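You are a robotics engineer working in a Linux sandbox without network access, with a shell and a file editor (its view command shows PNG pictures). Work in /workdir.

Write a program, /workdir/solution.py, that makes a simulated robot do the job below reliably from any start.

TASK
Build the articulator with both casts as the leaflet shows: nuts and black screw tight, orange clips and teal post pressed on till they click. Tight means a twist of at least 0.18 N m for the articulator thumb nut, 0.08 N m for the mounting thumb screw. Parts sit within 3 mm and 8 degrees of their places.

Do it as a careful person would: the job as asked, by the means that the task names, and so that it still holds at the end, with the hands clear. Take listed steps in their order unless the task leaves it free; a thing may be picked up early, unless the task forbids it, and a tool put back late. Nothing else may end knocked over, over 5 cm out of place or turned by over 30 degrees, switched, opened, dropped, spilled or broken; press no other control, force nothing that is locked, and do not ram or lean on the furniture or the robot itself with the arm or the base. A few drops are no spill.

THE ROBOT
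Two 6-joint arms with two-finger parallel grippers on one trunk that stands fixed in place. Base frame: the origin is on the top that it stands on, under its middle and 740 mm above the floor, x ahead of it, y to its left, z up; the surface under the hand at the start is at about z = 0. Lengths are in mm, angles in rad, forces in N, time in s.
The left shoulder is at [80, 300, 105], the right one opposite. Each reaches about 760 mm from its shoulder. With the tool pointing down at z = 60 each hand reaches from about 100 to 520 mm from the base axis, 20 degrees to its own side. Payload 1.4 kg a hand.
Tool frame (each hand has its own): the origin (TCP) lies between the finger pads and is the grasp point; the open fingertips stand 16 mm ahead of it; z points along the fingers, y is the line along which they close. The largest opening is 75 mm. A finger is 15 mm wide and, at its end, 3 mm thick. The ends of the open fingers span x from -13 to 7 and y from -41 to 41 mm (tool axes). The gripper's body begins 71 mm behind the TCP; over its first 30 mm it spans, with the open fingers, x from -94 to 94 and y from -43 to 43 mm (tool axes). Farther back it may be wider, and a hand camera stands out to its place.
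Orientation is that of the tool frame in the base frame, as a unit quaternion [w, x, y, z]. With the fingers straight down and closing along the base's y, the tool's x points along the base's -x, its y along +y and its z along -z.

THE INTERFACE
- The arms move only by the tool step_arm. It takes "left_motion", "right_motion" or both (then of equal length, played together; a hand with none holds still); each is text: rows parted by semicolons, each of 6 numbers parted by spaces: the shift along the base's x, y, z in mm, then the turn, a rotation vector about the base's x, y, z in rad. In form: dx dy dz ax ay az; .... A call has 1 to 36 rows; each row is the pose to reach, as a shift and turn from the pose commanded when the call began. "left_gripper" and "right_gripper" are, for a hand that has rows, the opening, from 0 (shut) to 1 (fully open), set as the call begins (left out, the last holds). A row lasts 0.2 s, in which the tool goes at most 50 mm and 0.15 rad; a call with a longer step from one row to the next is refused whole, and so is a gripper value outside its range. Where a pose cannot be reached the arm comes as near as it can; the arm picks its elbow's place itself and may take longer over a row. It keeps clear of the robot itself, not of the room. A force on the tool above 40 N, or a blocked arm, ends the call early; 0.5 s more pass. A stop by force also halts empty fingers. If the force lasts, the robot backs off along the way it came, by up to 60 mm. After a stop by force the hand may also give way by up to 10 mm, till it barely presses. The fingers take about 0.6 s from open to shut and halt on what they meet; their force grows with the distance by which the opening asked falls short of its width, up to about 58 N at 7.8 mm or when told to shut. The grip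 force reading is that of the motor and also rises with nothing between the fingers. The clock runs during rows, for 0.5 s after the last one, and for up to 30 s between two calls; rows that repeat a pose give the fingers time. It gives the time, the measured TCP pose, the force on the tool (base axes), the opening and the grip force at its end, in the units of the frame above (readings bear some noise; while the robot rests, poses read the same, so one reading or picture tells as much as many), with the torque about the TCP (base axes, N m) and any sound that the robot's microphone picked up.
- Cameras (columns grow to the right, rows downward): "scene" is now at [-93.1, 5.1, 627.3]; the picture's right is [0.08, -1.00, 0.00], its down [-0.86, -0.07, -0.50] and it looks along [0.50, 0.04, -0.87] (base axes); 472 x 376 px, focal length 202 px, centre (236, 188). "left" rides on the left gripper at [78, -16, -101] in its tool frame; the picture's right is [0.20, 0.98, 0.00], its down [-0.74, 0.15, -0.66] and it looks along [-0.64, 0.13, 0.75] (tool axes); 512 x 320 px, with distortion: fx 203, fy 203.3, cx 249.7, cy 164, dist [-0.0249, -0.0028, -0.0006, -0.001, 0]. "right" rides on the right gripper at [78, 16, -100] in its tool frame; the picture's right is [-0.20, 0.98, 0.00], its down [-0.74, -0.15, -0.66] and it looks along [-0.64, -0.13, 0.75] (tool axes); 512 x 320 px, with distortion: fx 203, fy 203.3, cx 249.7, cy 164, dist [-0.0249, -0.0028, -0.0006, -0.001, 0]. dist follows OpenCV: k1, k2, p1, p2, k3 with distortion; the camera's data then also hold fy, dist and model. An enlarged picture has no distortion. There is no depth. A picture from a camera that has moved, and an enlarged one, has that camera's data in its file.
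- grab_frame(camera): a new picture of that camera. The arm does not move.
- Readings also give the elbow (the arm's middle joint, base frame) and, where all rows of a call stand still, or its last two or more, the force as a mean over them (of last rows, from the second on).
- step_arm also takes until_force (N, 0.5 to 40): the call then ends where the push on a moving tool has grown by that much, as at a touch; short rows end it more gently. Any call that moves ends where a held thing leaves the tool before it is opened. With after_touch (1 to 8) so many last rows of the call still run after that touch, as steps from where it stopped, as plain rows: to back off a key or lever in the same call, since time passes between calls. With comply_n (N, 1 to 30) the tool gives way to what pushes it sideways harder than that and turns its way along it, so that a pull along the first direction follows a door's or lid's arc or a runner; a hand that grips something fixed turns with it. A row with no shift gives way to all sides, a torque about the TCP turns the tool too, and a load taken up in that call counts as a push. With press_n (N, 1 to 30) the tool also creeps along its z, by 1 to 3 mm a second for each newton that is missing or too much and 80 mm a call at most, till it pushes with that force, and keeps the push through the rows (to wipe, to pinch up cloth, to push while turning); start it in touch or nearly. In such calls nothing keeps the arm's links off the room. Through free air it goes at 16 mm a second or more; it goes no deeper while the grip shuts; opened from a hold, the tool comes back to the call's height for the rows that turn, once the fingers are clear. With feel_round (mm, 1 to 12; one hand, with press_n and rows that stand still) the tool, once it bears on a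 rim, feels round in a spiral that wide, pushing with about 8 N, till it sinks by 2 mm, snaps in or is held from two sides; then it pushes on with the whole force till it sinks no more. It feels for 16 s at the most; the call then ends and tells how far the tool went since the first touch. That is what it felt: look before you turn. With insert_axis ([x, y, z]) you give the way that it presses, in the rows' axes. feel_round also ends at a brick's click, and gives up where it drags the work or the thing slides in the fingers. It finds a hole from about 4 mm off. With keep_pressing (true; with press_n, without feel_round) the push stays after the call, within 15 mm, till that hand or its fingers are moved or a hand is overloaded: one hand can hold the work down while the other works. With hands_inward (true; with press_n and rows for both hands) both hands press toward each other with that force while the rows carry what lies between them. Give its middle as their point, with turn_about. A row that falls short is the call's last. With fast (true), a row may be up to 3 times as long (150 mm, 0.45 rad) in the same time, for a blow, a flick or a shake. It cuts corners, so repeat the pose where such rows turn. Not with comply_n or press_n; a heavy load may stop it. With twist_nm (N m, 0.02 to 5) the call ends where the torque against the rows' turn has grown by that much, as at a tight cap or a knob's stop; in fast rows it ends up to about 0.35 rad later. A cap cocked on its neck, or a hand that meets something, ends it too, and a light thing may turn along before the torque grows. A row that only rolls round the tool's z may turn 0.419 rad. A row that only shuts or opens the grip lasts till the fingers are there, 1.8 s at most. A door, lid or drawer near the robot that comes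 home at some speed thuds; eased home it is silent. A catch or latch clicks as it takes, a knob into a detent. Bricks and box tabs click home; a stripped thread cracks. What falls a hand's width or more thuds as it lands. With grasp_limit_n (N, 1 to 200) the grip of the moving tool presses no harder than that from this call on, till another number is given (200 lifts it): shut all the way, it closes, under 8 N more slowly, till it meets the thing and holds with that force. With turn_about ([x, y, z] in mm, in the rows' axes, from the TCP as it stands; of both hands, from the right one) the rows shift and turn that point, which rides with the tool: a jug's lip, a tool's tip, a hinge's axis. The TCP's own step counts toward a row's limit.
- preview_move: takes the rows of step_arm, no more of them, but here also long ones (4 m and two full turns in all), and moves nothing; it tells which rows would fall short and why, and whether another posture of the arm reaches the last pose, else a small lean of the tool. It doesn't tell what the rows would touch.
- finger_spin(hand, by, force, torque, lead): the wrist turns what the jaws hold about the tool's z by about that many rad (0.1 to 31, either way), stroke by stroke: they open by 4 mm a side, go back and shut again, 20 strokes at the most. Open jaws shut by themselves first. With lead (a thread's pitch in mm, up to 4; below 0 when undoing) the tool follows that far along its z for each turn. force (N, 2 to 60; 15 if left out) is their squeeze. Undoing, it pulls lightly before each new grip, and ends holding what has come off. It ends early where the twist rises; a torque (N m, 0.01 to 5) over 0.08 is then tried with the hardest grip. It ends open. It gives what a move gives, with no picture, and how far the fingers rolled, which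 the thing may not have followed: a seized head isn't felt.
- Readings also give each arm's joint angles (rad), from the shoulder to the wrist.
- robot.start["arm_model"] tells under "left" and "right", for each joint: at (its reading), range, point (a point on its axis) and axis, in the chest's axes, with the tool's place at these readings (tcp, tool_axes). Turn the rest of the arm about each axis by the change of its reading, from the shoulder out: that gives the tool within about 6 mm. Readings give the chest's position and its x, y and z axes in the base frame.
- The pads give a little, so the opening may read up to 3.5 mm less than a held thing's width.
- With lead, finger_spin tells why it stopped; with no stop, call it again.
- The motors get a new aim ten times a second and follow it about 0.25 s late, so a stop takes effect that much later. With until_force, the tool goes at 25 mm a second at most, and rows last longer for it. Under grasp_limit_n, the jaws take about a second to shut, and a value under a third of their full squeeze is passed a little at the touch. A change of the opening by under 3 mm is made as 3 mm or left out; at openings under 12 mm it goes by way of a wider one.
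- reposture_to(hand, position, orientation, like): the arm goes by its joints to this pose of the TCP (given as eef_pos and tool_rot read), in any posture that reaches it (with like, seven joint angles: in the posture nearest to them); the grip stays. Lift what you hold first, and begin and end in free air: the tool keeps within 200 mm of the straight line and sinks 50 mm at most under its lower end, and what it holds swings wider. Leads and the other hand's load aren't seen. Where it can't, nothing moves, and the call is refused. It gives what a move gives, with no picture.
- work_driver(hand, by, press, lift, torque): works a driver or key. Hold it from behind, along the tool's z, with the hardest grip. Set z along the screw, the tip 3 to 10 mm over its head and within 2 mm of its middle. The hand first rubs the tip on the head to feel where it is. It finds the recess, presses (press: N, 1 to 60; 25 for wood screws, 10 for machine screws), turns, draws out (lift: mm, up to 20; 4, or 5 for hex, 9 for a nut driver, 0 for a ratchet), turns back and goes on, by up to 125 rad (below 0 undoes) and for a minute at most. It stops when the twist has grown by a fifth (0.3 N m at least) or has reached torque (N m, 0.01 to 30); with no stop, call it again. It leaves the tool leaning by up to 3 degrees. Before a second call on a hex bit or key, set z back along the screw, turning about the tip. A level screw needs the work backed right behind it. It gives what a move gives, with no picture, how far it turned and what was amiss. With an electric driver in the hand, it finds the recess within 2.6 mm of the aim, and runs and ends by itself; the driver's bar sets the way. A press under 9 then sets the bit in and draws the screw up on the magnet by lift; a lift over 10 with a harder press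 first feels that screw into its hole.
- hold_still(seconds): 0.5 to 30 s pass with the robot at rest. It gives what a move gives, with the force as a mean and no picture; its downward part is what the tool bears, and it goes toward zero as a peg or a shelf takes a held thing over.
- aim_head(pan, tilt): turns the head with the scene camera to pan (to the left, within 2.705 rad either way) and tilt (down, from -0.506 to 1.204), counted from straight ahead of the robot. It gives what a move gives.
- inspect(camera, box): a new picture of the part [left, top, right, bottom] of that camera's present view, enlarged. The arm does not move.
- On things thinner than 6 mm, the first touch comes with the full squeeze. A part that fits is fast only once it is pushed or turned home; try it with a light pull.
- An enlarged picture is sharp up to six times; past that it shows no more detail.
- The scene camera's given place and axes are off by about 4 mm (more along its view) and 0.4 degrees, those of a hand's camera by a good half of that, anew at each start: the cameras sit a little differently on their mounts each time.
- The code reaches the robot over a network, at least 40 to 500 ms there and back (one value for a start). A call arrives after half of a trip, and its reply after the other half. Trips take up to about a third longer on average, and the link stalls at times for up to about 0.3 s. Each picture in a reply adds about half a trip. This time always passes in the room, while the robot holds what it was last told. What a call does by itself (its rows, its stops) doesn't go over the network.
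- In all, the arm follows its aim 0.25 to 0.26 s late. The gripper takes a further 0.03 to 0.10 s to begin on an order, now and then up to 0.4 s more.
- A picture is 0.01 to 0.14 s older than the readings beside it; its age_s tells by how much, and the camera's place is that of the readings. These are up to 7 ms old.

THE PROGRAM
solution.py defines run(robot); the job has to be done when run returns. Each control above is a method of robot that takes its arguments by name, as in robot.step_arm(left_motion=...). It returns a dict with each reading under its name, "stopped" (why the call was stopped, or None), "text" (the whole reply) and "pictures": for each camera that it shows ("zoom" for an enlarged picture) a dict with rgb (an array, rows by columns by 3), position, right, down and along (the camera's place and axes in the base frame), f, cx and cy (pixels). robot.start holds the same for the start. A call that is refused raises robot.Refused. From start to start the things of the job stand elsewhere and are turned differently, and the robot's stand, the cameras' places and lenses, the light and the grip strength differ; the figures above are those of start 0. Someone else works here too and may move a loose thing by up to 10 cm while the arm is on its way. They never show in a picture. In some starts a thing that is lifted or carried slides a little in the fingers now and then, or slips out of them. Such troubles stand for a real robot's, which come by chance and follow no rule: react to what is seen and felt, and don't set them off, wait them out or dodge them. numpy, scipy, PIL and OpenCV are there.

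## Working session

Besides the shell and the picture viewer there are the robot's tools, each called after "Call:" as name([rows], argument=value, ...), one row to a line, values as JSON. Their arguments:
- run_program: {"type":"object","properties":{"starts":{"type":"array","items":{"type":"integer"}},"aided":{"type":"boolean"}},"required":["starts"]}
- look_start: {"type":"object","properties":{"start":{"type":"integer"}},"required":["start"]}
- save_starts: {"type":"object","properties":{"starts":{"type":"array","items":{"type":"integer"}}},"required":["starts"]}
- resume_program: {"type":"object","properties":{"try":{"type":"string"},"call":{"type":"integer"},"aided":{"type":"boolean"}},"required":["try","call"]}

Start 0 reads:
time: 0.0
left_eef_pos: [398.3, 296.4, 106.5]
left_tool_rot: [-0.008, 0.0, 1.0, -0.003]
left_wrist_force: [0.5, 0.0, 0.3]
left_ft_torque: [0.01, -0.03, 0.03]
left_gripper_width: 75.1
left_grip_force: 0.0
left_joint angles: [0.007, 0.447, 0.0, 1.354, 1.358, 1.566, 0.007]
left_elbow: [193.9, 299.1, 343.1]
right_eef_pos: [399.0, -296.6, 116.5]
right_tool_rot: [-0.015, 0.0, 1.0, 0.002]
right_wrist_force: [-0.5, -0.7, 0.1]
right_ft_torque: [0.04, -0.02, 0.02]
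right_gripper_width: 75.1
right_grip_force: 0.1
right_joint angles: [0.007, 0.464, 0.0, 1.292, 1.415, 1.567, 0.009]
right_elbow: [198.0, -299.0, 340.9]
chest position: [-0.0, -0.2, 104.8]
chest axes: [[1.0, 0.0, 0.0], [0.0, 1.0, 0.0], [0.0, 0.0, 1.0]]
head pan, tilt: [0.077, 1.049]
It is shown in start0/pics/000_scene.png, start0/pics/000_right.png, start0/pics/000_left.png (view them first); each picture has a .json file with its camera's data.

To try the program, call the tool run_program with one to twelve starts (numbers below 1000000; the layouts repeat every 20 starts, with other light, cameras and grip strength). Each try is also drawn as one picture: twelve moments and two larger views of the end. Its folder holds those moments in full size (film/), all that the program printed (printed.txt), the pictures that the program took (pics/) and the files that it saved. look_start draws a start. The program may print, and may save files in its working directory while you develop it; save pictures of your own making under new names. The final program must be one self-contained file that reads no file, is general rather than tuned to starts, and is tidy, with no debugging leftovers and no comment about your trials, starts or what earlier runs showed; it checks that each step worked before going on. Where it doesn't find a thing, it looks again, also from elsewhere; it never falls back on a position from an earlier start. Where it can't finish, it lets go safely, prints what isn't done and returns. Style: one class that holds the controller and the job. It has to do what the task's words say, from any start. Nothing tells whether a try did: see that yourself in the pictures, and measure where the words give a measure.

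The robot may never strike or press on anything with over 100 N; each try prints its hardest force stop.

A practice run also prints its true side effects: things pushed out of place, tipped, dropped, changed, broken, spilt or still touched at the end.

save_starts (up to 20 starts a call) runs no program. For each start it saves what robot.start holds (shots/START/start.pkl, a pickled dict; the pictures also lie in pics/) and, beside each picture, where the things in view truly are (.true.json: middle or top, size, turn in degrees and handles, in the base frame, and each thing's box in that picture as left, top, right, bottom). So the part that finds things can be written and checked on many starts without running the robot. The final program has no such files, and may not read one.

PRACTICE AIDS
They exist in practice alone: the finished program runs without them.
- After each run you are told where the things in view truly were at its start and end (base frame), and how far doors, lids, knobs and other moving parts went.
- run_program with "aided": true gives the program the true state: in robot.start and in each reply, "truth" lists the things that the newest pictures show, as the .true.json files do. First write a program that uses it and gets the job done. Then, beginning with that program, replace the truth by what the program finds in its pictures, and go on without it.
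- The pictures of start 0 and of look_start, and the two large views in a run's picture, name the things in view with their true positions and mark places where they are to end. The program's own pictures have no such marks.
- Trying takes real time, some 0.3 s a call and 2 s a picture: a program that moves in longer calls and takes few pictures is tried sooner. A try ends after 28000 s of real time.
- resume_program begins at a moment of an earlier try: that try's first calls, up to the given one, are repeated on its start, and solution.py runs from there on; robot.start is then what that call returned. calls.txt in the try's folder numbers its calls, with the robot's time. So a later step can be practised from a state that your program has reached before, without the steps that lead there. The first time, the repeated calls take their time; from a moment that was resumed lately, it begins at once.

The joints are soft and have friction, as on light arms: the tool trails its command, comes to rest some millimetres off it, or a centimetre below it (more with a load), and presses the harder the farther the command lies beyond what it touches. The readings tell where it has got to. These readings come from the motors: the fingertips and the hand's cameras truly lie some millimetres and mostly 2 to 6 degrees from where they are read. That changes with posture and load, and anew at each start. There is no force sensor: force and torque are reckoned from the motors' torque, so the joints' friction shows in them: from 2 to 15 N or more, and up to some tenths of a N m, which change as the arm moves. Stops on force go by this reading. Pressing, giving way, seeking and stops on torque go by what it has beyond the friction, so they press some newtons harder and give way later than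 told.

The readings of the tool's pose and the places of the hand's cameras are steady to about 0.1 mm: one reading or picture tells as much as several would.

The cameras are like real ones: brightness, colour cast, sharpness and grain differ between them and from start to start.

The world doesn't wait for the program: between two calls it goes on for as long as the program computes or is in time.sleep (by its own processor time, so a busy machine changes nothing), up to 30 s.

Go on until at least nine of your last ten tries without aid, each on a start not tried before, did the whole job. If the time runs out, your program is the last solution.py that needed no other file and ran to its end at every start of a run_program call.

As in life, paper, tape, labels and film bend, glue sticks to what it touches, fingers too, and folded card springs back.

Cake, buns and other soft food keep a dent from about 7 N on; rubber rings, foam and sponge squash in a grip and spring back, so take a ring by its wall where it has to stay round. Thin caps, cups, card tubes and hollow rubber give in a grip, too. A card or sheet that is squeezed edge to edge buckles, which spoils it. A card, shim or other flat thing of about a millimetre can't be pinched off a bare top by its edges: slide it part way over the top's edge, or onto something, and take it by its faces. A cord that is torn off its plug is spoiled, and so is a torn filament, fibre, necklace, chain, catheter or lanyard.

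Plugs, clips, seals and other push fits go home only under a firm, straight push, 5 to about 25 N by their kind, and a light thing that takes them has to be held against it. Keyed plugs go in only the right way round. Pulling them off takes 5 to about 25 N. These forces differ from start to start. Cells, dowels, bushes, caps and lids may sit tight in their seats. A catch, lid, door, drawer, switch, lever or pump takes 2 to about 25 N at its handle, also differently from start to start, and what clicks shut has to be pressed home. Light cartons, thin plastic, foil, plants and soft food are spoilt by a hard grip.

```bash
cd /workdir; ls -laR . | head -50; for f in start0/pics/*.json; do echo $f; cat $f; echo; done; nproc; free -g; python3 -V
```

```text
.:
total 16
drwxr-xr-x  4 agent agent 4096 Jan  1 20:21 .
drwxr-xr-x 22 root  root  4096 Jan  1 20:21 ..
drwxr-xr-x  2 agent agent 4096 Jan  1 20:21 pics
drwxr-xr-x  3 agent agent 4096 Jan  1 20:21 start0

./pics:
total 8
drwxr-xr-x 2 agent agent 4096 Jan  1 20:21 .
drwxr-xr-x 4 agent agent 4096 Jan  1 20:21 ..

./start0:
total 12
drwxr-xr-x 3 agent agent 4096 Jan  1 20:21 .
drwxr-xr-x 4 agent agent 4096 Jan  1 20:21 ..
drwxr-xr-x 2 agent agent 4096 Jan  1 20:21 pics

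./start0/pics:
total 720
drwxr-xr-x 2 agent agent   4096 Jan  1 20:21 .
drwxr-xr-x 3 agent agent   4096 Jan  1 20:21 ..
-rw-r--r-- 1 agent agent    276 Jan  1  1970 000_left.json
-rw-r--r-- 1 agent agent 209583 Jan  1  1970 000_left.png
-rw-r--r-- 1 agent agent    277 Jan  1  1970 000_right.json
-rw-r--r-- 1 agent agent 222654 Jan  1  1970 000_right.png
-rw-r--r-- 1 agent agent    193 Jan  1  1970 000_scene.json
-rw-r--r-- 1 agent agent 274487 Jan  1  1970 000_scene.png
start0/pics/000_left.json
{"position": [321.9, 282.3, 207.7], "right": [-0.2025, 0.9793, -0.0035], "down": [0.7499, 0.1574, 0.6425], "along": [0.6298, 0.1275, -0.7663], "f": 203.0, "cx": 249.7, "cy": 164.0, "fy": 203.3, "dist": [-0.0249, -0.0028, -0.0006, -0.001, 0], "model": "radial", "age_s": 0.094}
start0/pics/000_right.json
{"position": [324.9, -279.7, 219.4], "right": [0.2038, 0.979, -0.0034], "down": [0.7582, -0.1556, 0.6333], "along": [0.6195, -0.1316, -0.7739], "f": 203.0, "cx": 249.7, "cy": 164.0, "fy": 203.3, "dist": [-0.0249, -0.0028, -0.0006, -0.001, 0], "model": "radial", "age_s": 0.121}
start0/pics/000_scene.json
{"position": [-93.1, 5.1, 627.3], "right": [0.0766, -0.9971, 0.0], "down": [-0.8645, -0.0664, -0.4982], "along": [0.4967, 0.0382, -0.8671], "f": 202.2, "cx": 236.0, "cy": 188.0, "age_s": 0.094}
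2
               total        used        free      shared  buff/cache   available
Mem:               3           0           3           0           0           3
Swap:              0           0           0
Python 3.13.15
```

View /workdir/start0/pics/000_scene.png

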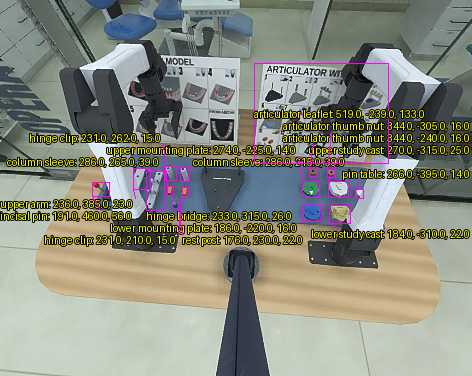

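View /workdir/start0/pics/000_right.png

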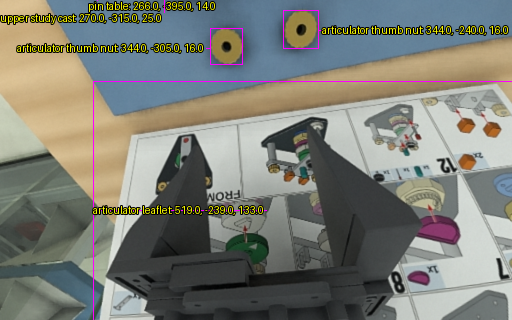

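View /workdir/start0/pics/000_left.png

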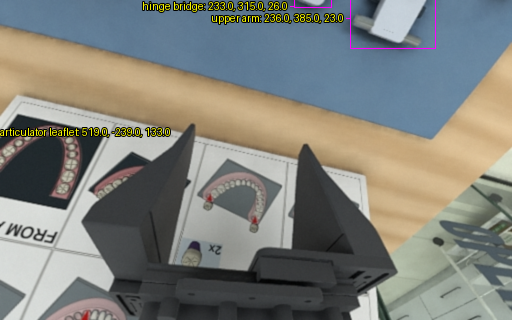

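Call:
save_starts(starts=[0,1,2,3,4,5,6,7,8,9,10,11,12,13,14,15,16,17,18,19])

```text
shots/0: start.pkl, pics/000_scene.true.json, pics/000_right.true.json, pics/000_left.true.json
shots/1: start.pkl, pics/000_scene.true.json, pics/000_right.true.json, pics/000_left.true.json
shots/2: start.pkl, pics/000_scene.true.json, pics/000_right.true.json, pics/000_left.true.json
shots/3: start.pkl, pics/000_scene.true.json, pics/000_right.true.json, pics/000_left.true.json
shots/4: start.pkl, pics/000_scene.true.json, pics/000_right.true.json, pics/000_left.true.json
shots/5: start.pkl, pics/000_scene.true.json, pics/000_right.true.json, pics/000_left.true.json
shots/6: start.pkl, pics/000_scene.true.json, pics/000_right.true.json, pics/000_left.true.json
shots/7: start.pkl, pics/000_scene.true.json, pics/000_right.true.json, pics/000_left.true.json
shots/8: start.pkl, pics/000_scene.true.json, pics/000_right.true.json, pics/000_left.true.json
shots/9: start.pkl, pics/000_scene.true.json, pics/000_right.true.json, pics/000_left.true.json
shots/10: start.pkl, pics/000_scene.true.json, pics/000_right.true.json, pics/000_left.true.json
shots/11: start.pkl, pics/000_scene.true.json, pics/000_right.true.json, pics/000_left.true.json
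shots/12: start.pkl, pics/000_scene.true.json, pics/000_right.true.json, pics/000_left.true.json
shots/13: start.pkl, pics/000_scene.true.json, pics/000_right.true.json, pics/000_left.true.json
shots/14: start.pkl, pics/000_scene.true.json, pics/000_right.true.json, pics/000_left.true.json
shots/15: start.pkl, pics/000_scene.true.json, pics/000_right.true.json, pics/000_left.true.json
shots/16: start.pkl, pics/000_scene.true.json, pics/000_right.true.json, pics/000_left.true.json
shots/17: start.pkl, pics/000_scene.true.json, pics/000_right.true.json, pics/000_left.true.json
shots/18: start.pkl, pics/000_scene.true.json, pics/000_right.true.json, pics/000_left.true.json
shots/19: start.pkl, pics/000_scene.true.json, pics/000_right.true.json, pics/000_left.true.json
```

Call:
look_start(start=1)

```text
time: 0.0
left_eef_pos: [397.1, 296.5, 115.5]
left_tool_rot: [-0.01, 0.0, 1.0, -0.003]
left_wrist_force: [-0.2, 0.7, 0.5]
left_ft_torque: [-0.03, 0.04, 0.01]
left_gripper_width: 75.0
left_grip_force: 0.0
left_joint angles: [0.007, 0.447, 0.0, 1.318, 1.398, 1.566, 0.007]
left_elbow: [194.1, 299.0, 343.0]
right_eef_pos: [395.1, -296.4, 122.3]
right_tool_rot: [-0.021, 0.0, 1.0, 0.004]
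right_wrist_force: [-0.1, -0.6, 0.4]
right_ft_torque: [0.0, 0.02, 0.02]
right_gripper_width: 75.0
right_grip_force: 0.0
right_joint angles: [0.007, 0.463, 0.0, 1.271, 1.45, 1.564, 0.007]
right_elbow: [198.1, -298.9, 340.8]
chest position: [-0.1, -0.1, 104.9]
chest axes: [[1.0, 0.0, 0.0], [0.0, 1.0, 0.0], [0.0, 0.0, 1.0]]
head pan, tilt: [0.108, 1.089]
pictures: runs/002_start1/pics/000_scene.png, runs/002_start1/pics/000_right.png, runs/002_start1/pics/000_left.png
```

```bash
cd /workdir; cat shots/0/pics/000_scene.true.json; echo; python3 -c "
import pickle
d=pickle.load(open('shots/0/start.pkl','rb'))
for k,v in d.items():
    if k=='pictures':
        for c,p in v.items(): print(c,{a:(b if a!='rgb' else b.shape) for a,b in p.items()})
    else: print(k,repr(v))
"; pip list 2>/dev/null
```

```text
{"time_s": 0.0, "things": [{"name": "column sleeve", "centre": [286.0, 215.0, 39.0], "size": [19.0, 19.0, 62.0], "yaw": -90.0, "tilt": 0, "foot_top_z": [8.0, 70.0], "box": [180, 167, 189, 181]}, {"name": "column sleeve", "centre": [286.0, 265.0, 39.0], "size": [19.0, 19.0, 62.0], "yaw": -90.0, "tilt": 0, "foot_top_z": [8.0, 70.0], "box": [165, 166, 176, 180]}, {"name": "hinge bridge", "centre": [233.0, 315.0, 26.0], "size": [150.0, 24.0, 36.0], "yaw": 0.0, "tilt": 0, "foot_top_z": [8.0, 44.0], "box": [146, 171, 164, 210]}, {"name": "pin table", "centre": [266.0, -395.0, 14.0], "size": [32.0, 32.0, 13.0], "yaw": -90.0, "tilt": 0, "foot_top_z": [8.0, 21.0], "box": [355, 189, 363, 198]}, {"name": "lower mounting plate", "centre": [186.0, -220.0, 16.0], "size": [56.0, 56.0, 15.0], "yaw": -90.0, "tilt": 0, "foot_top_z": [8.0, 23.0], "box": [303, 204, 321, 221]}, {"name": "lower study cast", "centre": [184.0, -310.0, 22.0], "size": [59.0, 54.0, 28.0], "yaw": -90.0, "tilt": 0, "foot_top_z":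 [8.0, 36.0], "box": [329, 205, 350, 223]}, {"name": "upper study cast", "centre": [270.0, -315.0, 25.0], "size": [59.0, 54.0, 33.0], "yaw": -90.0, "tilt": 0, "foot_top_z": [8.0, 41.0], "box": [328, 181, 348, 197]}, {"name": "upper mounting plate", "centre": [274.0, -225.0, 14.0], "size": [56.0, 56.0, 12.0], "yaw": -90.0, "tilt": 0, "foot_top_z": [8.0, 20.0], "box": [302, 181, 319, 197]}, {"name": "upper arm", "centre": [236.0, 385.0, 23.0], "size": [62.0, 155.0, 16.0], "yaw": -90.0, "tilt": 0, "foot_top_z": [15.0, 31.0], "box": [133, 168, 150, 189]}, {"name": "incisal pin", "centre": [191.0, 460.0, 56.0], "size": [15.0, 15.0, 96.0], "yaw": -90.0, "tilt": 0, "foot_top_z": [8.0, 104.0], "box": [92, 182, 109, 196]}, {"name": "articulator thumb nut", "centre": [344.0, -240.0, 16.0], "size": [28.0, 28.0, 15.0], "yaw": -90.0, "tilt": 0, "foot_top_z": [8.0, 23.0], "box": [309, 168, 317, 176]}, {"name": "hinge clip", "centre": [231.0, 210.0, 15.0], "size": [15.0, 28.0, 13.0], "yaw": -90.0, "tilt": 0, "foot_top_z": [8.0, 21.0], "box": [182, 187, 188, 196]}, {"name": "articulator thumb nut", "centre": [344.0, -305.0, 16.0], "size": [28.0, 28.0, 15.0], "yaw": -90.0, "tilt": 0, "foot_top_z": [8.0, 23.0], "box": [327, 169, 335, 177]}, {"name": "hinge clip", "centre": [231.0, 262.0, 15.0], "size": [15.0, 28.0, 13.0], "yaw": -90.0, "tilt": 0, "foot_top_z": [8.0, 21.0], "box": [167, 186, 173, 195]}, {"name": "rest post", "centre": [176.0, 230.0, 22.0], "size": [15.0, 15.0, 28.0], "yaw": -90.0, "tilt": 0, "foot_top_z": [8.0, 36.0], "box": [172, 201, 178, 208]}, {"name": "articulator leaflet", "centre": [519.0, -239.0, 133.0], "size": [420.0, 193.0, 265.0], "yaw": -93.0, "tilt": 0, "foot_top_z": [0.0, 265.0], "box": [254, 63, 388, 163]}]}
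stopped None
text 'time: 0.0\nleft_eef_pos: [398.3, 296.4, 106.5]\nleft_tool_rot: [-0.008, 0.0, 1.0, -0.003]\nleft_wrist_force: [0.5, 0.0, 0.3]\nleft_ft_torque: [0.01, -0.03, 0.03]\nleft_gripper_width: 75.1\nleft_grip_force: 0.0\nleft_joint angles: [0.007, 0.447, 0.0, 1.354, 1.358, 1.566, 0.007]\nleft_elbow: [193.9, 299.1, 343.1]\nright_eef_pos: [399.0, -296.6, 116.5]\nright_tool_rot: [-0.015, 0.0, 1.0, 0.002]\nright_wrist_force: [-0.5, -0.7, 0.1]\nright_ft_torque: [0.04, -0.02, 0.02]\nright_gripper_width: 75.1\nright_grip_force: 0.1\nright_joint angles: [0.007, 0.464, 0.0, 1.292, 1.415, 1.567, 0.009]\nright_elbow: [198.0, -299.0, 340.9]\nchest position: [-0.0, -0.2, 104.8]\nchest axes: [[1.0, 0.0, 0.0], [0.0, 1.0, 0.0], [0.0, 0.0, 1.0]]\nhead pan, tilt: [0.077, 1.049]'
time 0.0
left_eef_pos [398.3, 296.4, 106.5]
left_tool_rot [-0.008, 0.0, 1.0, -0.003]
left_wrist_force [0.5, 0.0, 0.3]
left_ft_torque [0.01, -0.03, 0.03]
left_gripper_width 75.1
left_grip_force 0.0
left_joint angles [0.007, 0.447, 0.0, 1.354, 1.358, 1.566, 0.007]
left_elbow [193.9, 299.1, 343.1]
right_eef_pos [399.0, -296.6, 116.5]
right_tool_rot [-0.015, 0.0, 1.0, 0.002]
right_wrist_force [-0.5, -0.7, 0.1]
right_ft_torque [0.04, -0.02, 0.02]
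right_gripper_width 75.1
right_grip_force 0.1
right_joint angles [0.007, 0.464, 0.0, 1.292, 1.415, 1.567, 0.009]
right_elbow [198.0, -299.0, 340.9]
chest position [-0.0, -0.2, 104.8]
chest axes [[1.0, 0.0, 0.0], [0.0, 1.0, 0.0], [0.0, 0.0, 1.0]]
head pan, tilt [0.077, 1.049]
scene {'position': array([-93.1,   5.1, 627.3]), 'right': array([ 0.0766, -0.9971,  0.    ]), 'down': array([-0.8645, -0.0664, -0.4982]), 'along': array([ 0.4967,  0.0382, -0.8671]), 'f': 202.2, 'cx': 236.0, 'cy': 188.0, 'age_s': 0.094, 'rgb': (376, 472, 3)}
right {'position': array([ 324.9, -279.7,  219.4]), 'right': array([ 0.2038,  0.979 , -0.0034]), 'down': array([ 0.7582, -0.1556,  0.6333]), 'along': array([ 0.6195, -0.1316, -0.7739]), 'f': 203.0, 'cx': 249.7, 'cy': 164.0, 'fy': 203.3, 'dist': array([-0.0249, -0.0028, -0.0006, -0.001 ,  0.    ]), 'model': 'radial', 'age_s': 0.121, 'rgb': (320, 512, 3)}
left {'position': array([321.9, 282.3, 207.7]), 'right': array([-0.2025,  0.9793, -0.0035]), 'down': array([0.7499, 0.1574, 0.6425]), 'along': array([ 0.6298,  0.1275, -0.7663]), 'f': 203.0, 'cx': 249.7, 'cy': 164.0, 'fy': 203.3, 'dist': array([-0.0249, -0.0028, -0.0006, -0.001 ,  0.    ]), 'model': 'radial', 'age_s': 0.094, 'rgb': (320, 512, 3)}
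arm_model {'left': {'at': [0.00663, 0.44593, 0.0, 1.35403, 1.35752, 1.56469, 0.00646], 'range': [[-2.58309, 3.01942], [-1.53589, 2.05949], [0.0, 0.0], [0.03491, 3.05433], [-1.53589, 1.53589], [0.03491, 3.10669], [-2.05949, 2.05949]], 'point': [[60.0, 300.0, -40.9], [80.0, 299.8, 0.0], [80.0, 299.8, 0.0], [193.9, 299.1, 238.2], [446.1, 297.4, 241.0], [484.4, 297.2, 166.4], [444.3, 297.2, 131.7]], 'axis': [[0.0, 0.0, -1.0], [0.0066, 1.0, 0.0], [0.0, 0.0, 0.0], [0.0066, 1.0, 0.0], [0.0066, 1.0, 0.0], [0.9999, -0.0066, -0.0159], [0.016, 0.0059, 0.9999]], 'slides': [False, False, False, False, False, False, False], 'tcp': [398.3, 296.5, 1.4], 'tool_axes': [[-0.9999, 0.0002, 0.016], [0.0001, 1.0, -0.0059], [-0.016, -0.0059, -0.9999]]}, 'right': {'at': [0.00733, 0.46356, 0.0, 1.29102, 1.41616, 1.56643, 0.00785], 'range': [[-2.58309, 3.01942], [-1.53589, 2.05949], [0.0, 0.0], [0.03491, 3.05433], [-1.53589, 1.53589], [0.03491, 3.10669], [-2.05949, 2.05949]], 'point': [[60.0, -300.0, -40.9], [80.0, -299.8, 0.0], [80.0, -299.8, 0.0], [198.1, -299.0, 236.2], [449.9, -297.1, 250.4], [487.2, -296.9, 175.2], [446.7, -297.0, 141.1]], 'axis': [[0.0, 0.0, 1.0], [-0.0073, 1.0, 0.0], [0.0, 0.0, 0.0], [-0.0073, 1.0, 0.0], [-0.0073, 1.0, 0.0], [-0.9996, -0.0073, 0.0292], [-0.0292, 0.0041, -0.9996]], 'slides': [False, False, False, False, False, False, False], 'tcp': [398.9, -296.5, 11.5], 'tool_axes': [[-0.9996, 0.0006, 0.0292], [0.0008, 1.0, 0.0041], [-0.0292, 0.0041, -0.9996]]}}
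```

View /workdir/runs/002_start1/pics/000_scene.png

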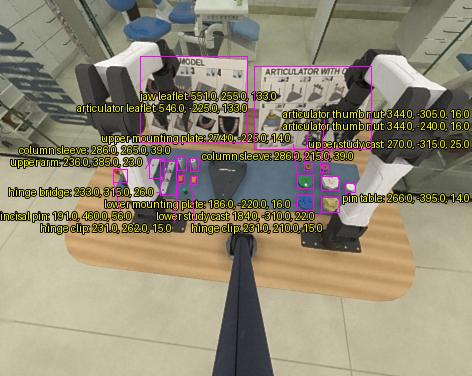

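```bash
cd /workdir; python3 -c "
import json,collections
for s in range(20):
    d={}
    for c in ['scene','left','right']:
        for t in json.load(open(f'shots/{s}/pics/000_{c}.true.json'))['things']:
            d[(t['name'],tuple(t['centre']))]=t
    print(s, [ (k[0][:14],k[1],v['yaw']) for k,v in sorted(d.items())])
"
```

```text
0 [('articulator le', (519.0, -239.0, 133.0), -93.0), ('articulator th', (344.0, -305.0, 16.0), -90.0), ('articulator th', (344.0, -240.0, 16.0), -90.0), ('column sleeve', (286.0, 215.0, 39.0), -90.0), ('column sleeve', (286.0, 265.0, 39.0), -90.0), ('hinge bridge', (233.0, 315.0, 26.0), 0.0), ('hinge clip', (231.0, 210.0, 15.0), -90.0), ('hinge clip', (231.0, 262.0, 15.0), -90.0), ('incisal pin', (191.0, 460.0, 56.0), -90.0), ('lower mounting', (186.0, -220.0, 16.0), -90.0), ('lower study ca', (184.0, -310.0, 22.0), -90.0), ('pin table', (266.0, -395.0, 14.0), -90.0), ('rest post', (176.0, 230.0, 22.0), -90.0), ('upper arm', (236.0, 385.0, 23.0), -90.0), ('upper mounting', (274.0, -225.0, 14.0), -90.0), ('upper study ca', (270.0, -315.0, 25.0), -90.0)]
1 [('articulator le', (546.0, -225.0, 133.0), -82.0), ('articulator th', (344.0, -305.0, 16.0), -90.0), ('articulator th', (344.0, -240.0, 16.0), -90.0), ('column sleeve', (286.0, 215.0, 39.0), -90.0), ('column sleeve', (286.0, 265.0, 39.0), -90.0), ('hinge bridge', (233.0, 315.0, 26.0), 0.0), ('hinge clip', (231.0, 210.0, 15.0), -90.0), ('hinge clip', (231.0, 262.0, 15.0), -90.0), ('incisal pin', (191.0, 460.0, 56.0), -90.0), ('jaw leaflet', (551.0, 255.0, 133.0), -90.0), ('lower mounting', (186.0, -220.0, 16.0), -90.0), ('lower study ca', (184.0, -310.0, 22.0), -90.0), ('pin table', (266.0, -395.0, 14.0), -90.0), ('upper arm', (236.0, 385.0, 23.0), -90.0), ('upper mounting', (274.0, -225.0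, 14.0), -90.0), ('upper study ca', (270.0, -315.0, 25.0), -90.0)]
2 [('articulator th', (344.0, -305.0, 16.0), -90.0), ('articulator th', (344.0, -240.0, 16.0), -90.0), ('column sleeve', (286.0, 215.0, 39.0), -90.0), ('column sleeve', (286.0, 265.0, 39.0), -90.0), ('hinge bridge', (233.0, 315.0, 26.0), 0.0), ('hinge clip', (231.0, 210.0, 15.0), -90.0), ('hinge clip', (231.0, 262.0, 15.0), -90.0), ('incisal pin', (191.0, 460.0, 56.0), -90.0), ('jaw leaflet', (551.0, 255.0, 133.0), -90.0), ('lower mounting', (186.0, -220.0, 16.0), -90.0), ('lower study ca', (184.0, -310.0, 22.0), -90.0), ('pin table', (266.0, -395.0, 14.0), -90.0), ('rest post', (176.0, 230.0, 22.0), -90.0), ('upper arm', (236.0, 385.0, 23.0), -90.0), ('upper mounting', (274.0, -225.0, 14.0), -90.0), ('upper study ca', (270.0, -315.0, 25.0), -90.0)]
3 [('articulator th', (344.0, -305.0, 16.0), -90.0), ('articulator th', (344.0, -240.0, 16.0), -90.0), ('column sleeve', (286.0, 215.0, 39.0), -90.0), ('column sleeve', (286.0, 265.0, 39.0), -90.0), ('hinge bridge', (233.0, 315.0, 26.0), 0.0), ('hinge clip', (231.0, 210.0, 15.0), -90.0), ('hinge clip', (231.0, 262.0, 15.0), -90.0), ('incisal pin', (191.0, 460.0, 56.0), -90.0), ('jaw leaflet', (551.0, 255.0, 133.0), -90.0), ('lower mounting', (186.0, -220.0, 16.0), -90.0), ('lower study ca', (184.0, -310.0, 22.0), -90.0), ('pin table', (266.0, -395.0, 14.0), -90.0), ('rest post', (176.0, 230.0, 22.0), -90.0), ('upper arm', (236.0, 385.0, 23.0), -90.0), ('upper mounting', (274.0, -225.0, 14.0), -90.0), ('upper study ca', (270.0, -315.0, 25.0), -90.0)]
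4 [('articulator le', (530.0, -228.0, 133.0), -98.0), ('articulator th', (344.0, -305.0, 16.0), -90.0), ('articulator th', (344.0, -240.0, 16.0), -90.0), ('column sleeve', (286.0, 215.0, 39.0), -90.0), ('column sleeve', (286.0, 265.0, 39.0), -90.0), ('hinge bridge', (233.0, 315.0, 26.0), 0.0), ('hinge clip', (231.0, 210.0, 15.0), -90.0), ('hinge clip', (231.0, 262.0, 15.0), -90.0), ('incisal pin', (191.0, 460.0, 56.0), -90.0), ('lower mounting', (186.0, -220.0, 16.0), -90.0), ('lower study ca', (184.0, -310.0, 22.0), -90.0), ('pin table', (266.0, -395.0, 14.0), -90.0), ('rest post', (176.0, 230.0, 22.0), -90.0), ('upper arm', (236.0, 385.0, 23.0), -90.0), ('upper mounting', (274.0, -225.0, 14.0), -90.0), ('upper study ca', (270.0, -315.0, 25.0), -90.0)]
5 [('articulator le', (518.0, -258.0, 133.0), -87.0), ('articulator th', (344.0, -305.0, 16.0), -90.0), ('articulator th', (344.0, -240.0, 16.0), -90.0), ('column sleeve', (286.0, 215.0, 39.0), -90.0), ('column sleeve', (286.0, 265.0, 39.0), -90.0), ('hinge bridge', (233.0, 315.0, 26.0), 0.0), ('hinge clip', (231.0, 210.0, 15.0), -90.0), ('hinge clip', (231.0, 262.0, 15.0), -90.0), ('incisal pin', (191.0, 460.0, 56.0), -90.0), ('jaw leaflet', (551.0, 255.0, 133.0), -90.0), ('lower mounting', (186.0, -220.0, 16.0), -90.0), ('lower study ca', (184.0, -310.0, 22.0), -90.0), ('pin table', (266.0, -395.0, 14.0), -90.0), ('upper arm', (236.0, 385.0, 23.0), -90.0), ('upper mounting', (274.0, -225.0, 14.0), -90.0), ('upper study ca', (270.0, -315.0, 25.0), -90.0)]
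6 [('articulator th', (344.0, -305.0, 16.0), -90.0), ('articulator th', (344.0, -240.0, 16.0), -90.0), ('column sleeve', (286.0, 215.0, 39.0), -90.0), ('column sleeve', (286.0, 265.0, 39.0), -90.0), ('hinge bridge', (233.0, 315.0, 26.0), 0.0), ('hinge clip', (231.0, 210.0, 15.0), -90.0), ('hinge clip', (231.0, 262.0, 15.0), -90.0), ('incisal pin', (191.0, 460.0, 56.0), -90.0), ('jaw leaflet', (551.0, 255.0, 133.0), -90.0), ('lower mounting', (186.0, -220.0, 16.0), -90.0), ('lower study ca', (184.0, -310.0, 22.0), -90.0), ('pin table', (266.0, -395.0, 14.0), -90.0), ('rest post', (176.0, 230.0, 22.0), -90.0), ('upper arm', (236.0, 385.0, 23.0), -90.0), ('upper mounting', (274.0, -225.0, 14.0), -90.0), ('upper study ca', (270.0, -315.0, 25.0), -90.0)]
7 [('articulator le', (553.0, -202.0, 133.0), -87.0), ('articulator th', (344.0, -305.0, 16.0), -90.0), ('articulator th', (344.0, -240.0, 16.0), -90.0), ('column sleeve', (286.0, 215.0, 39.0), -90.0), ('column sleeve', (286.0, 265.0, 39.0), -90.0), ('hinge bridge', (233.0, 315.0, 26.0), 0.0), ('hinge clip', (231.0, 210.0, 15.0), -90.0), ('hinge clip', (231.0, 262.0, 15.0), -90.0), ('incisal pin', (191.0, 460.0, 56.0), -90.0), ('jaw leaflet', (551.0, 255.0, 133.0), -90.0), ('lower mounting', (186.0, -220.0, 16.0), -90.0), ('lower study ca', (184.0, -310.0, 22.0), -90.0), ('pin table', (266.0, -395.0, 14.0), -90.0), ('upper arm', (236.0, 385.0, 23.0), -90.0), ('upper mounting', (274.0, -225.0, 14.0), -90.0), ('upper study ca', (270.0, -315.0, 25.0), -90.0)]
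8 [('articulator le', (526.0, -231.0, 133.0), -94.0), ('articulator th', (344.0, -305.0, 16.0), -90.0), ('articulator th', (344.0, -240.0, 16.0), -90.0), ('column sleeve', (286.0, 215.0, 39.0), -90.0), ('column sleeve', (286.0, 265.0, 39.0), -90.0), ('hinge bridge', (233.0, 315.0, 26.0), 0.0), ('hinge clip', (231.0, 210.0, 15.0), -90.0), ('hinge clip', (231.0, 262.0, 15.0), -90.0), ('incisal pin', (191.0, 460.0, 56.0), -90.0), ('lower mounting', (186.0, -220.0, 16.0), -90.0), ('lower study ca', (184.0, -310.0, 22.0), -90.0), ('pin table', (266.0, -395.0, 14.0), -90.0), ('rest post', (176.0, 230.0, 22.0), -90.0), ('upper arm', (236.0, 385.0, 23.0), -90.0), ('upper mounting', (274.0, -225.0, 14.0), -90.0), ('upper study ca', (270.0, -315.0, 25.0), -90.0)]
9 [('articulator th', (344.0, -305.0, 16.0), -90.0), ('articulator th', (344.0, -240.0, 16.0), -90.0), ('column sleeve', (286.0, 215.0, 39.0), -90.0), ('column sleeve', (286.0, 265.0, 39.0), -90.0), ('hinge bridge', (233.0, 315.0, 26.0), 0.0), ('hinge clip', (231.0, 210.0, 15.0), -90.0), ('hinge clip', (231.0, 262.0, 15.0), -90.0), ('incisal pin', (191.0, 460.0, 56.0), -90.0), ('jaw leaflet', (551.0, 255.0, 133.0), -90.0), ('lower mounting', (186.0, -220.0, 16.0), -90.0), ('lower study ca', (184.0, -310.0, 22.0), -90.0), ('pin table', (266.0, -395.0, 14.0), -90.0), ('rest post', (176.0, 230.0, 22.0), -90.0), ('upper arm', (236.0, 385.0, 23.0), -90.0), ('upper mounting', (274.0, -225.0, 14.0), -90.0), ('upper study ca', (270.0, -315.0, 25.0), -90.0)]
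10 [('articulator th', (344.0, -305.0, 16.0), -90.0), ('articulator th', (344.0, -240.0, 16.0), -90.0), ('column sleeve', (286.0, 215.0, 39.0), -90.0), ('column sleeve', (286.0, 265.0, 39.0), -90.0), ('hinge bridge', (233.0, 315.0, 26.0), 0.0), ('hinge clip', (231.0, 210.0, 15.0), -90.0), ('hinge clip', (231.0, 262.0, 15.0), -90.0), ('incisal pin', (191.0, 460.0, 56.0), -90.0), ('jaw leaflet', (551.0, 255.0, 133.0), -90.0), ('lower mounting', (186.0, -220.0, 16.0), -90.0), ('lower study ca', (184.0, -310.0, 22.0), -90.0), ('pin table', (266.0, -395.0, 14.0), -90.0), ('rest post', (176.0, 230.0, 22.0), -90.0), ('upper arm', (236.0, 385.0, 23.0), -90.0), ('upper mounting', (274.0, -225.0, 14.0), -90.0), ('upper study ca', (270.0, -315.0, 25.0), -90.0)]
11 [('articulator th', (344.0, -305.0, 16.0), -90.0), ('articulator th', (344.0, -240.0, 16.0), -90.0), ('column sleeve', (286.0, 215.0, 39.0), -90.0), ('column sleeve', (286.0, 265.0, 39.0), -90.0), ('hinge bridge', (233.0, 315.0, 26.0), 0.0), ('hinge clip', (231.0, 210.0, 15.0), -90.0), ('hinge clip', (231.0, 262.0, 15.0), -90.0), ('incisal pin', (191.0, 460.0, 56.0), -90.0), ('jaw leaflet', (551.0, 255.0, 133.0), -90.0), ('lower mounting', (186.0, -220.0, 16.0), -90.0), ('lower study ca', (184.0, -310.0, 22.0), -90.0), ('pin table', (266.0, -395.0, 14.0), -90.0), ('rest post', (176.0, 230.0, 22.0), -90.0), ('upper arm', (236.0, 385.0, 23.0), -90.0), ('upper mounting', (274.0, -225.0, 14.0), -90.0), ('upper study ca', (270.0, -315.0, 25.0), -90.0)]
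12 [('articulator le', (539.0, -244.0, 133.0), -82.0), ('articulator th', (344.0, -305.0, 16.0), -90.0), ('articulator th', (344.0, -240.0, 16.0), -90.0), ('column sleeve', (286.0, 215.0, 39.0), -90.0), ('column sleeve', (286.0, 265.0, 39.0), -90.0), ('hinge bridge', (233.0, 315.0, 26.0), 0.0), ('hinge clip', (231.0, 210.0, 15.0), -90.0), ('hinge clip', (231.0, 262.0, 15.0), -90.0), ('incisal pin', (191.0, 460.0, 56.0), -90.0), ('lower mounting', (186.0, -220.0, 16.0), -90.0), ('lower study ca', (184.0, -310.0, 22.0), -90.0), ('pin table', (266.0, -395.0, 14.0), -90.0), ('rest post', (176.0, 230.0, 22.0), -90.0), ('upper arm', (236.0, 385.0, 23.0), -90.0), ('upper mounting', (274.0, -225.0, 14.0), -90.0), ('upper study ca', (270.0, -315.0, 25.0), -90.0)]
13 [('articulator le', (545.0, -216.0, 133.0), -98.0), ('articulator th', (344.0, -305.0, 16.0), -90.0), ('articulator th', (344.0, -240.0, 16.0), -90.0), ('column sleeve', (286.0, 215.0, 39.0), -90.0), ('column sleeve', (286.0, 265.0, 39.0), -90.0), ('hinge bridge', (233.0, 315.0, 26.0), 0.0), ('hinge clip', (231.0, 210.0, 15.0), -90.0), ('hinge clip', (231.0, 262.0, 15.0), -90.0), ('incisal pin', (191.0, 460.0, 56.0), -90.0), ('jaw leaflet', (551.0, 255.0, 133.0), -90.0), ('lower mounting', (186.0, -220.0, 16.0), -90.0), ('lower study ca', (184.0, -310.0, 22.0), -90.0), ('pin table', (266.0, -395.0, 14.0), -90.0), ('upper arm', (236.0, 385.0, 23.0), -90.0), ('upper mounting', (274.0, -225.0, 14.0), -90.0), ('upper study ca', (270.0, -315.0, 25.0), -90.0)]
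14 [('articulator th', (344.0, -305.0, 16.0), -90.0), ('articulator th', (344.0, -240.0, 16.0), -90.0), ('column sleeve', (286.0, 215.0, 39.0), -90.0), ('column sleeve', (286.0, 265.0, 39.0), -90.0), ('hinge bridge', (233.0, 315.0, 26.0), 0.0), ('hinge clip', (231.0, 210.0, 15.0), -90.0), ('hinge clip', (231.0, 262.0, 15.0), -90.0), ('incisal pin', (191.0, 460.0, 56.0), -90.0), ('jaw leaflet', (551.0, 255.0, 133.0), -90.0), ('lower mounting', (186.0, -220.0, 16.0), -90.0), ('lower study ca', (184.0, -310.0, 22.0), -90.0), ('pin table', (266.0, -395.0, 14.0), -90.0), ('rest post', (176.0, 230.0, 22.0), -90.0), ('upper arm', (236.0, 385.0, 23.0), -90.0), ('upper mounting', (274.0, -225.0, 14.0), -90.0), ('upper study ca', (270.0, -315.0, 25.0), -90.0)]
15 [('articulator th', (344.0, -305.0, 16.0), -90.0), ('articulator th', (344.0, -240.0, 16.0), -90.0), ('column sleeve', (286.0, 215.0, 39.0), -90.0), ('column sleeve', (286.0, 265.0, 39.0), -90.0), ('hinge bridge', (233.0, 315.0, 26.0), 0.0), ('hinge clip', (231.0, 210.0, 15.0), -90.0), ('hinge clip', (231.0, 262.0, 15.0), -90.0), ('incisal pin', (191.0, 460.0, 56.0), -90.0), ('jaw leaflet', (551.0, 255.0, 133.0), -90.0), ('lower mounting', (186.0, -220.0, 16.0), -90.0), ('lower study ca', (184.0, -310.0, 22.0), -90.0), ('pin table', (266.0, -395.0, 14.0), -90.0), ('rest post', (176.0, 230.0, 22.0), -90.0), ('upper arm', (236.0, 385.0, 23.0), -90.0), ('upper mounting', (274.0, -225.0, 14.0), -90.0), ('upper study ca', (270.0, -315.0, 25.0), -90.0)]
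16 [('articulator le', (543.0, -234.0, 133.0), -94.0), ('articulator th', (344.0, -305.0, 16.0), -90.0), ('articulator th', (344.0, -240.0, 16.0), -90.0), ('column sleeve', (286.0, 215.0, 39.0), -90.0), ('column sleeve', (286.0, 265.0, 39.0), -90.0), ('hinge bridge', (233.0, 315.0, 26.0), 0.0), ('hinge clip', (231.0, 210.0, 15.0), -90.0), ('hinge clip', (231.0, 262.0, 15.0), -90.0), ('incisal pin', (191.0, 460.0, 56.0), -90.0), ('jaw leaflet', (551.0, 255.0, 133.0), -90.0), ('lower mounting', (186.0, -220.0, 16.0), -90.0), ('lower study ca', (184.0, -310.0, 22.0), -90.0), ('pin table', (266.0, -395.0, 14.0), -90.0), ('upper arm', (236.0, 385.0, 23.0), -90.0), ('upper mounting', (274.0, -225.0, 14.0), -90.0), ('upper study ca', (270.0, -315.0, 25.0), -90.0)]
17 [('articulator le', (516.0, -268.0, 133.0), -94.0), ('articulator th', (344.0, -305.0, 16.0), -90.0), ('articulator th', (344.0, -240.0, 16.0), -90.0), ('column sleeve', (286.0, 215.0, 39.0), -90.0), ('column sleeve', (286.0, 265.0, 39.0), -90.0), ('hinge bridge', (233.0, 315.0, 26.0), 0.0), ('hinge clip', (231.0, 210.0, 15.0), -90.0), ('hinge clip', (231.0, 262.0, 15.0), -90.0), ('incisal pin', (191.0, 460.0, 56.0), -90.0), ('lower mounting', (186.0, -220.0, 16.0), -90.0), ('lower study ca', (184.0, -310.0, 22.0), -90.0), ('pin table', (266.0, -395.0, 14.0), -90.0), ('rest post', (176.0, 230.0, 22.0), -90.0), ('upper arm', (236.0, 385.0, 23.0), -90.0), ('upper mounting', (274.0, -225.0, 14.0), -90.0), ('upper study ca', (270.0, -315.0, 25.0), -90.0)]
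18 [('articulator le', (514.0, -208.0, 133.0), -90.0), ('articulator th', (344.0, -305.0, 16.0), -90.0), ('articulator th', (344.0, -240.0, 16.0), -90.0), ('column sleeve', (286.0, 215.0, 39.0), -90.0), ('column sleeve', (286.0, 265.0, 39.0), -90.0), ('hinge bridge', (233.0, 315.0, 26.0), 0.0), ('hinge clip', (231.0, 210.0, 15.0), -90.0), ('hinge clip', (231.0, 262.0, 15.0), -90.0), ('incisal pin', (191.0, 460.0, 56.0), -90.0), ('jaw leaflet', (551.0, 255.0, 133.0), -90.0), ('lower mounting', (186.0, -220.0, 16.0), -90.0), ('lower study ca', (184.0, -310.0, 22.0), -90.0), ('pin table', (266.0, -395.0, 14.0), -90.0), ('upper arm', (236.0, 385.0, 23.0), -90.0), ('upper mounting', (274.0, -225.0, 14.0), -90.0), ('upper study ca', (270.0, -315.0, 25.0), -90.0)]
19 [('articulator th', (344.0, -305.0, 16.0), -90.0), ('articulator th', (344.0, -240.0, 16.0), -90.0), ('column sleeve', (286.0, 215.0, 39.0), -90.0), ('column sleeve', (286.0, 265.0, 39.0), -90.0), ('hinge bridge', (233.0, 315.0, 26.0), 0.0), ('hinge clip', (231.0, 210.0, 15.0), -90.0), ('hinge clip', (231.0, 262.0, 15.0), -90.0), ('incisal pin', (191.0, 460.0, 56.0), -90.0), ('jaw leaflet', (551.0, 255.0, 133.0), -90.0), ('lower mounting', (186.0, -220.0, 16.0), -90.0), ('lower study ca', (184.0, -310.0, 22.0), -90.0), ('pin table', (266.0, -395.0, 14.0), -90.0), ('rest post', (176.0, 230.0, 22.0), -90.0), ('upper arm', (236.0, 385.0, 23.0), -90.0), ('upper mounting', (274.0, -225.0, 14.0), -90.0), ('upper study ca', (270.0, -315.0, 25.0), -90.0)]
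```

```bash
cd /workdir; python3 -c "
from PIL import Image
import pickle
W=Image.new('RGB',(472*4,376*3))
for s in range(12):
    d=pickle.load(open(f'shots/{s}/start.pkl','rb'))
    W.paste(Image.fromarray(d['pictures']['scene']['rgb']),((s%4)*472,(s//4)*376))
W.save('pics/all_scene.png')
"
```

```text
(no output)
```

View /workdir/pics/all_scene.png

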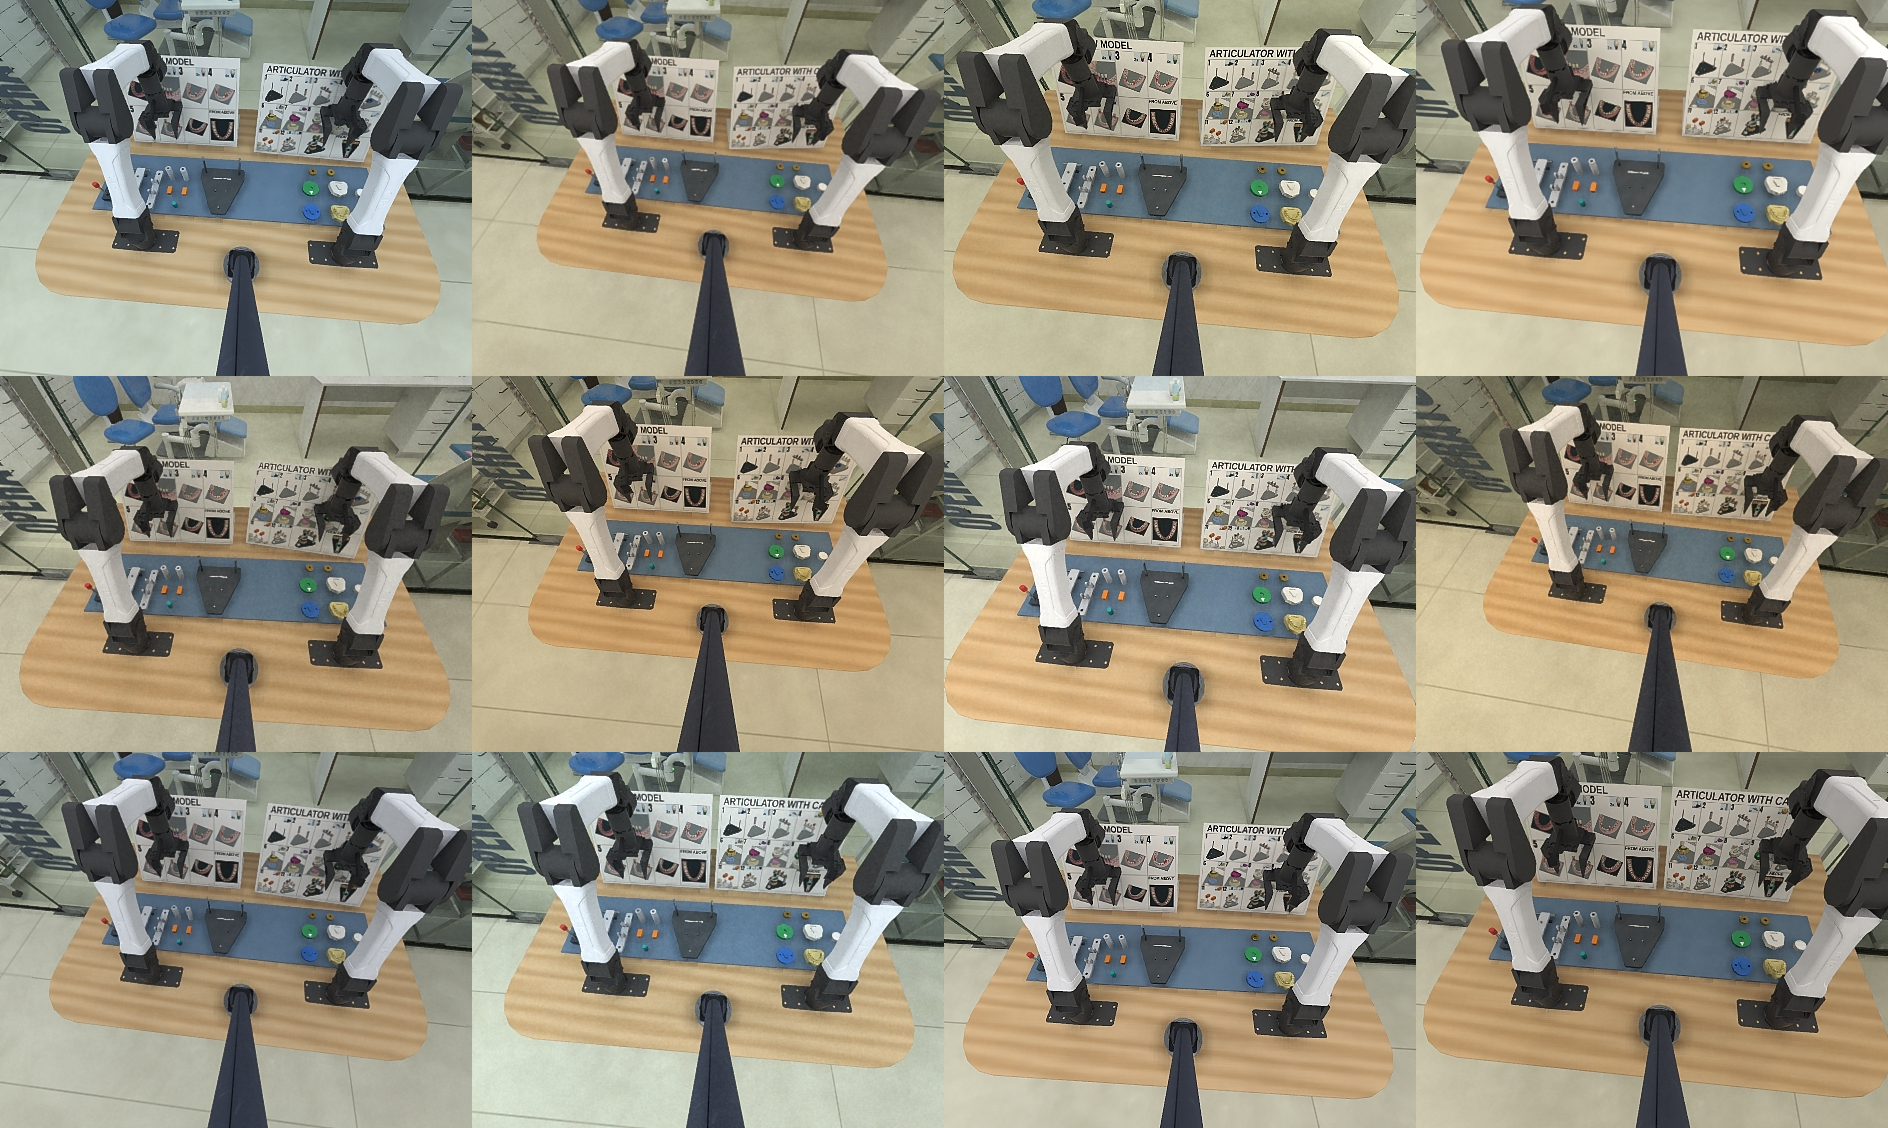

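```bash
cd /workdir; mkdir -p dev; cat > solution.py <<'EOF'
import numpy as np
from PIL import Image
def rows(d, n):
    return "; ".join(" ".join(f"{v*(i+1)/n:.4f}" for v in d) for i in range(n))
def run(robot):
    r = robot.step_arm(left_motion=rows([-120,220,120,0,0,0],10), right_motion=rows([-120,-220,120,0,0,0],10))
    print(r['text']); print(r.keys())
    r = robot.aim_head(pan=-0.35, tilt=0.7)
    print(r['text'])
    r = robot.grab_frame(camera='scene')
    print(r['text'])
    p=r['pictures']['scene']
    def proj(P):
        d=np.array(P)-p['position']; z=d@p['along']
        return p['cx']+p['f']*(d@p['right'])/z, p['cy']+p['f']*(d@p['down'])/z
    u,v=proj([519,-239,133])
    r = robot.inspect(camera='scene', box=[int(u-80),int(v-60),int(u+80),int(v+60)])
    print(r['text'], {k:(v if k!='rgb' else v.shape) for k,v in r['pictures']['zoom'].items()})
    for du in (-40,0,40):
        for dv in (-22,22):
            r = robot.inspect(camera='scene', box=[int(u+du-32),int(v+dv-28),int(u+du+32),int(v+dv+28)])
    r = robot.aim_head(pan=0, tilt=1.05)
    r = robot.grab_frame(camera='scene')
    p=r['pictures']['scene']
    for P in ([250,50,10],[250,250,10],[250,400,10],[250,-280,10]):
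        u,v=proj(P)
        r = robot.inspect(camera='scene', box=[int(u-40),int(v-35),int(u+40),int(v+35)])
EOF
```

```text
(no output)
```

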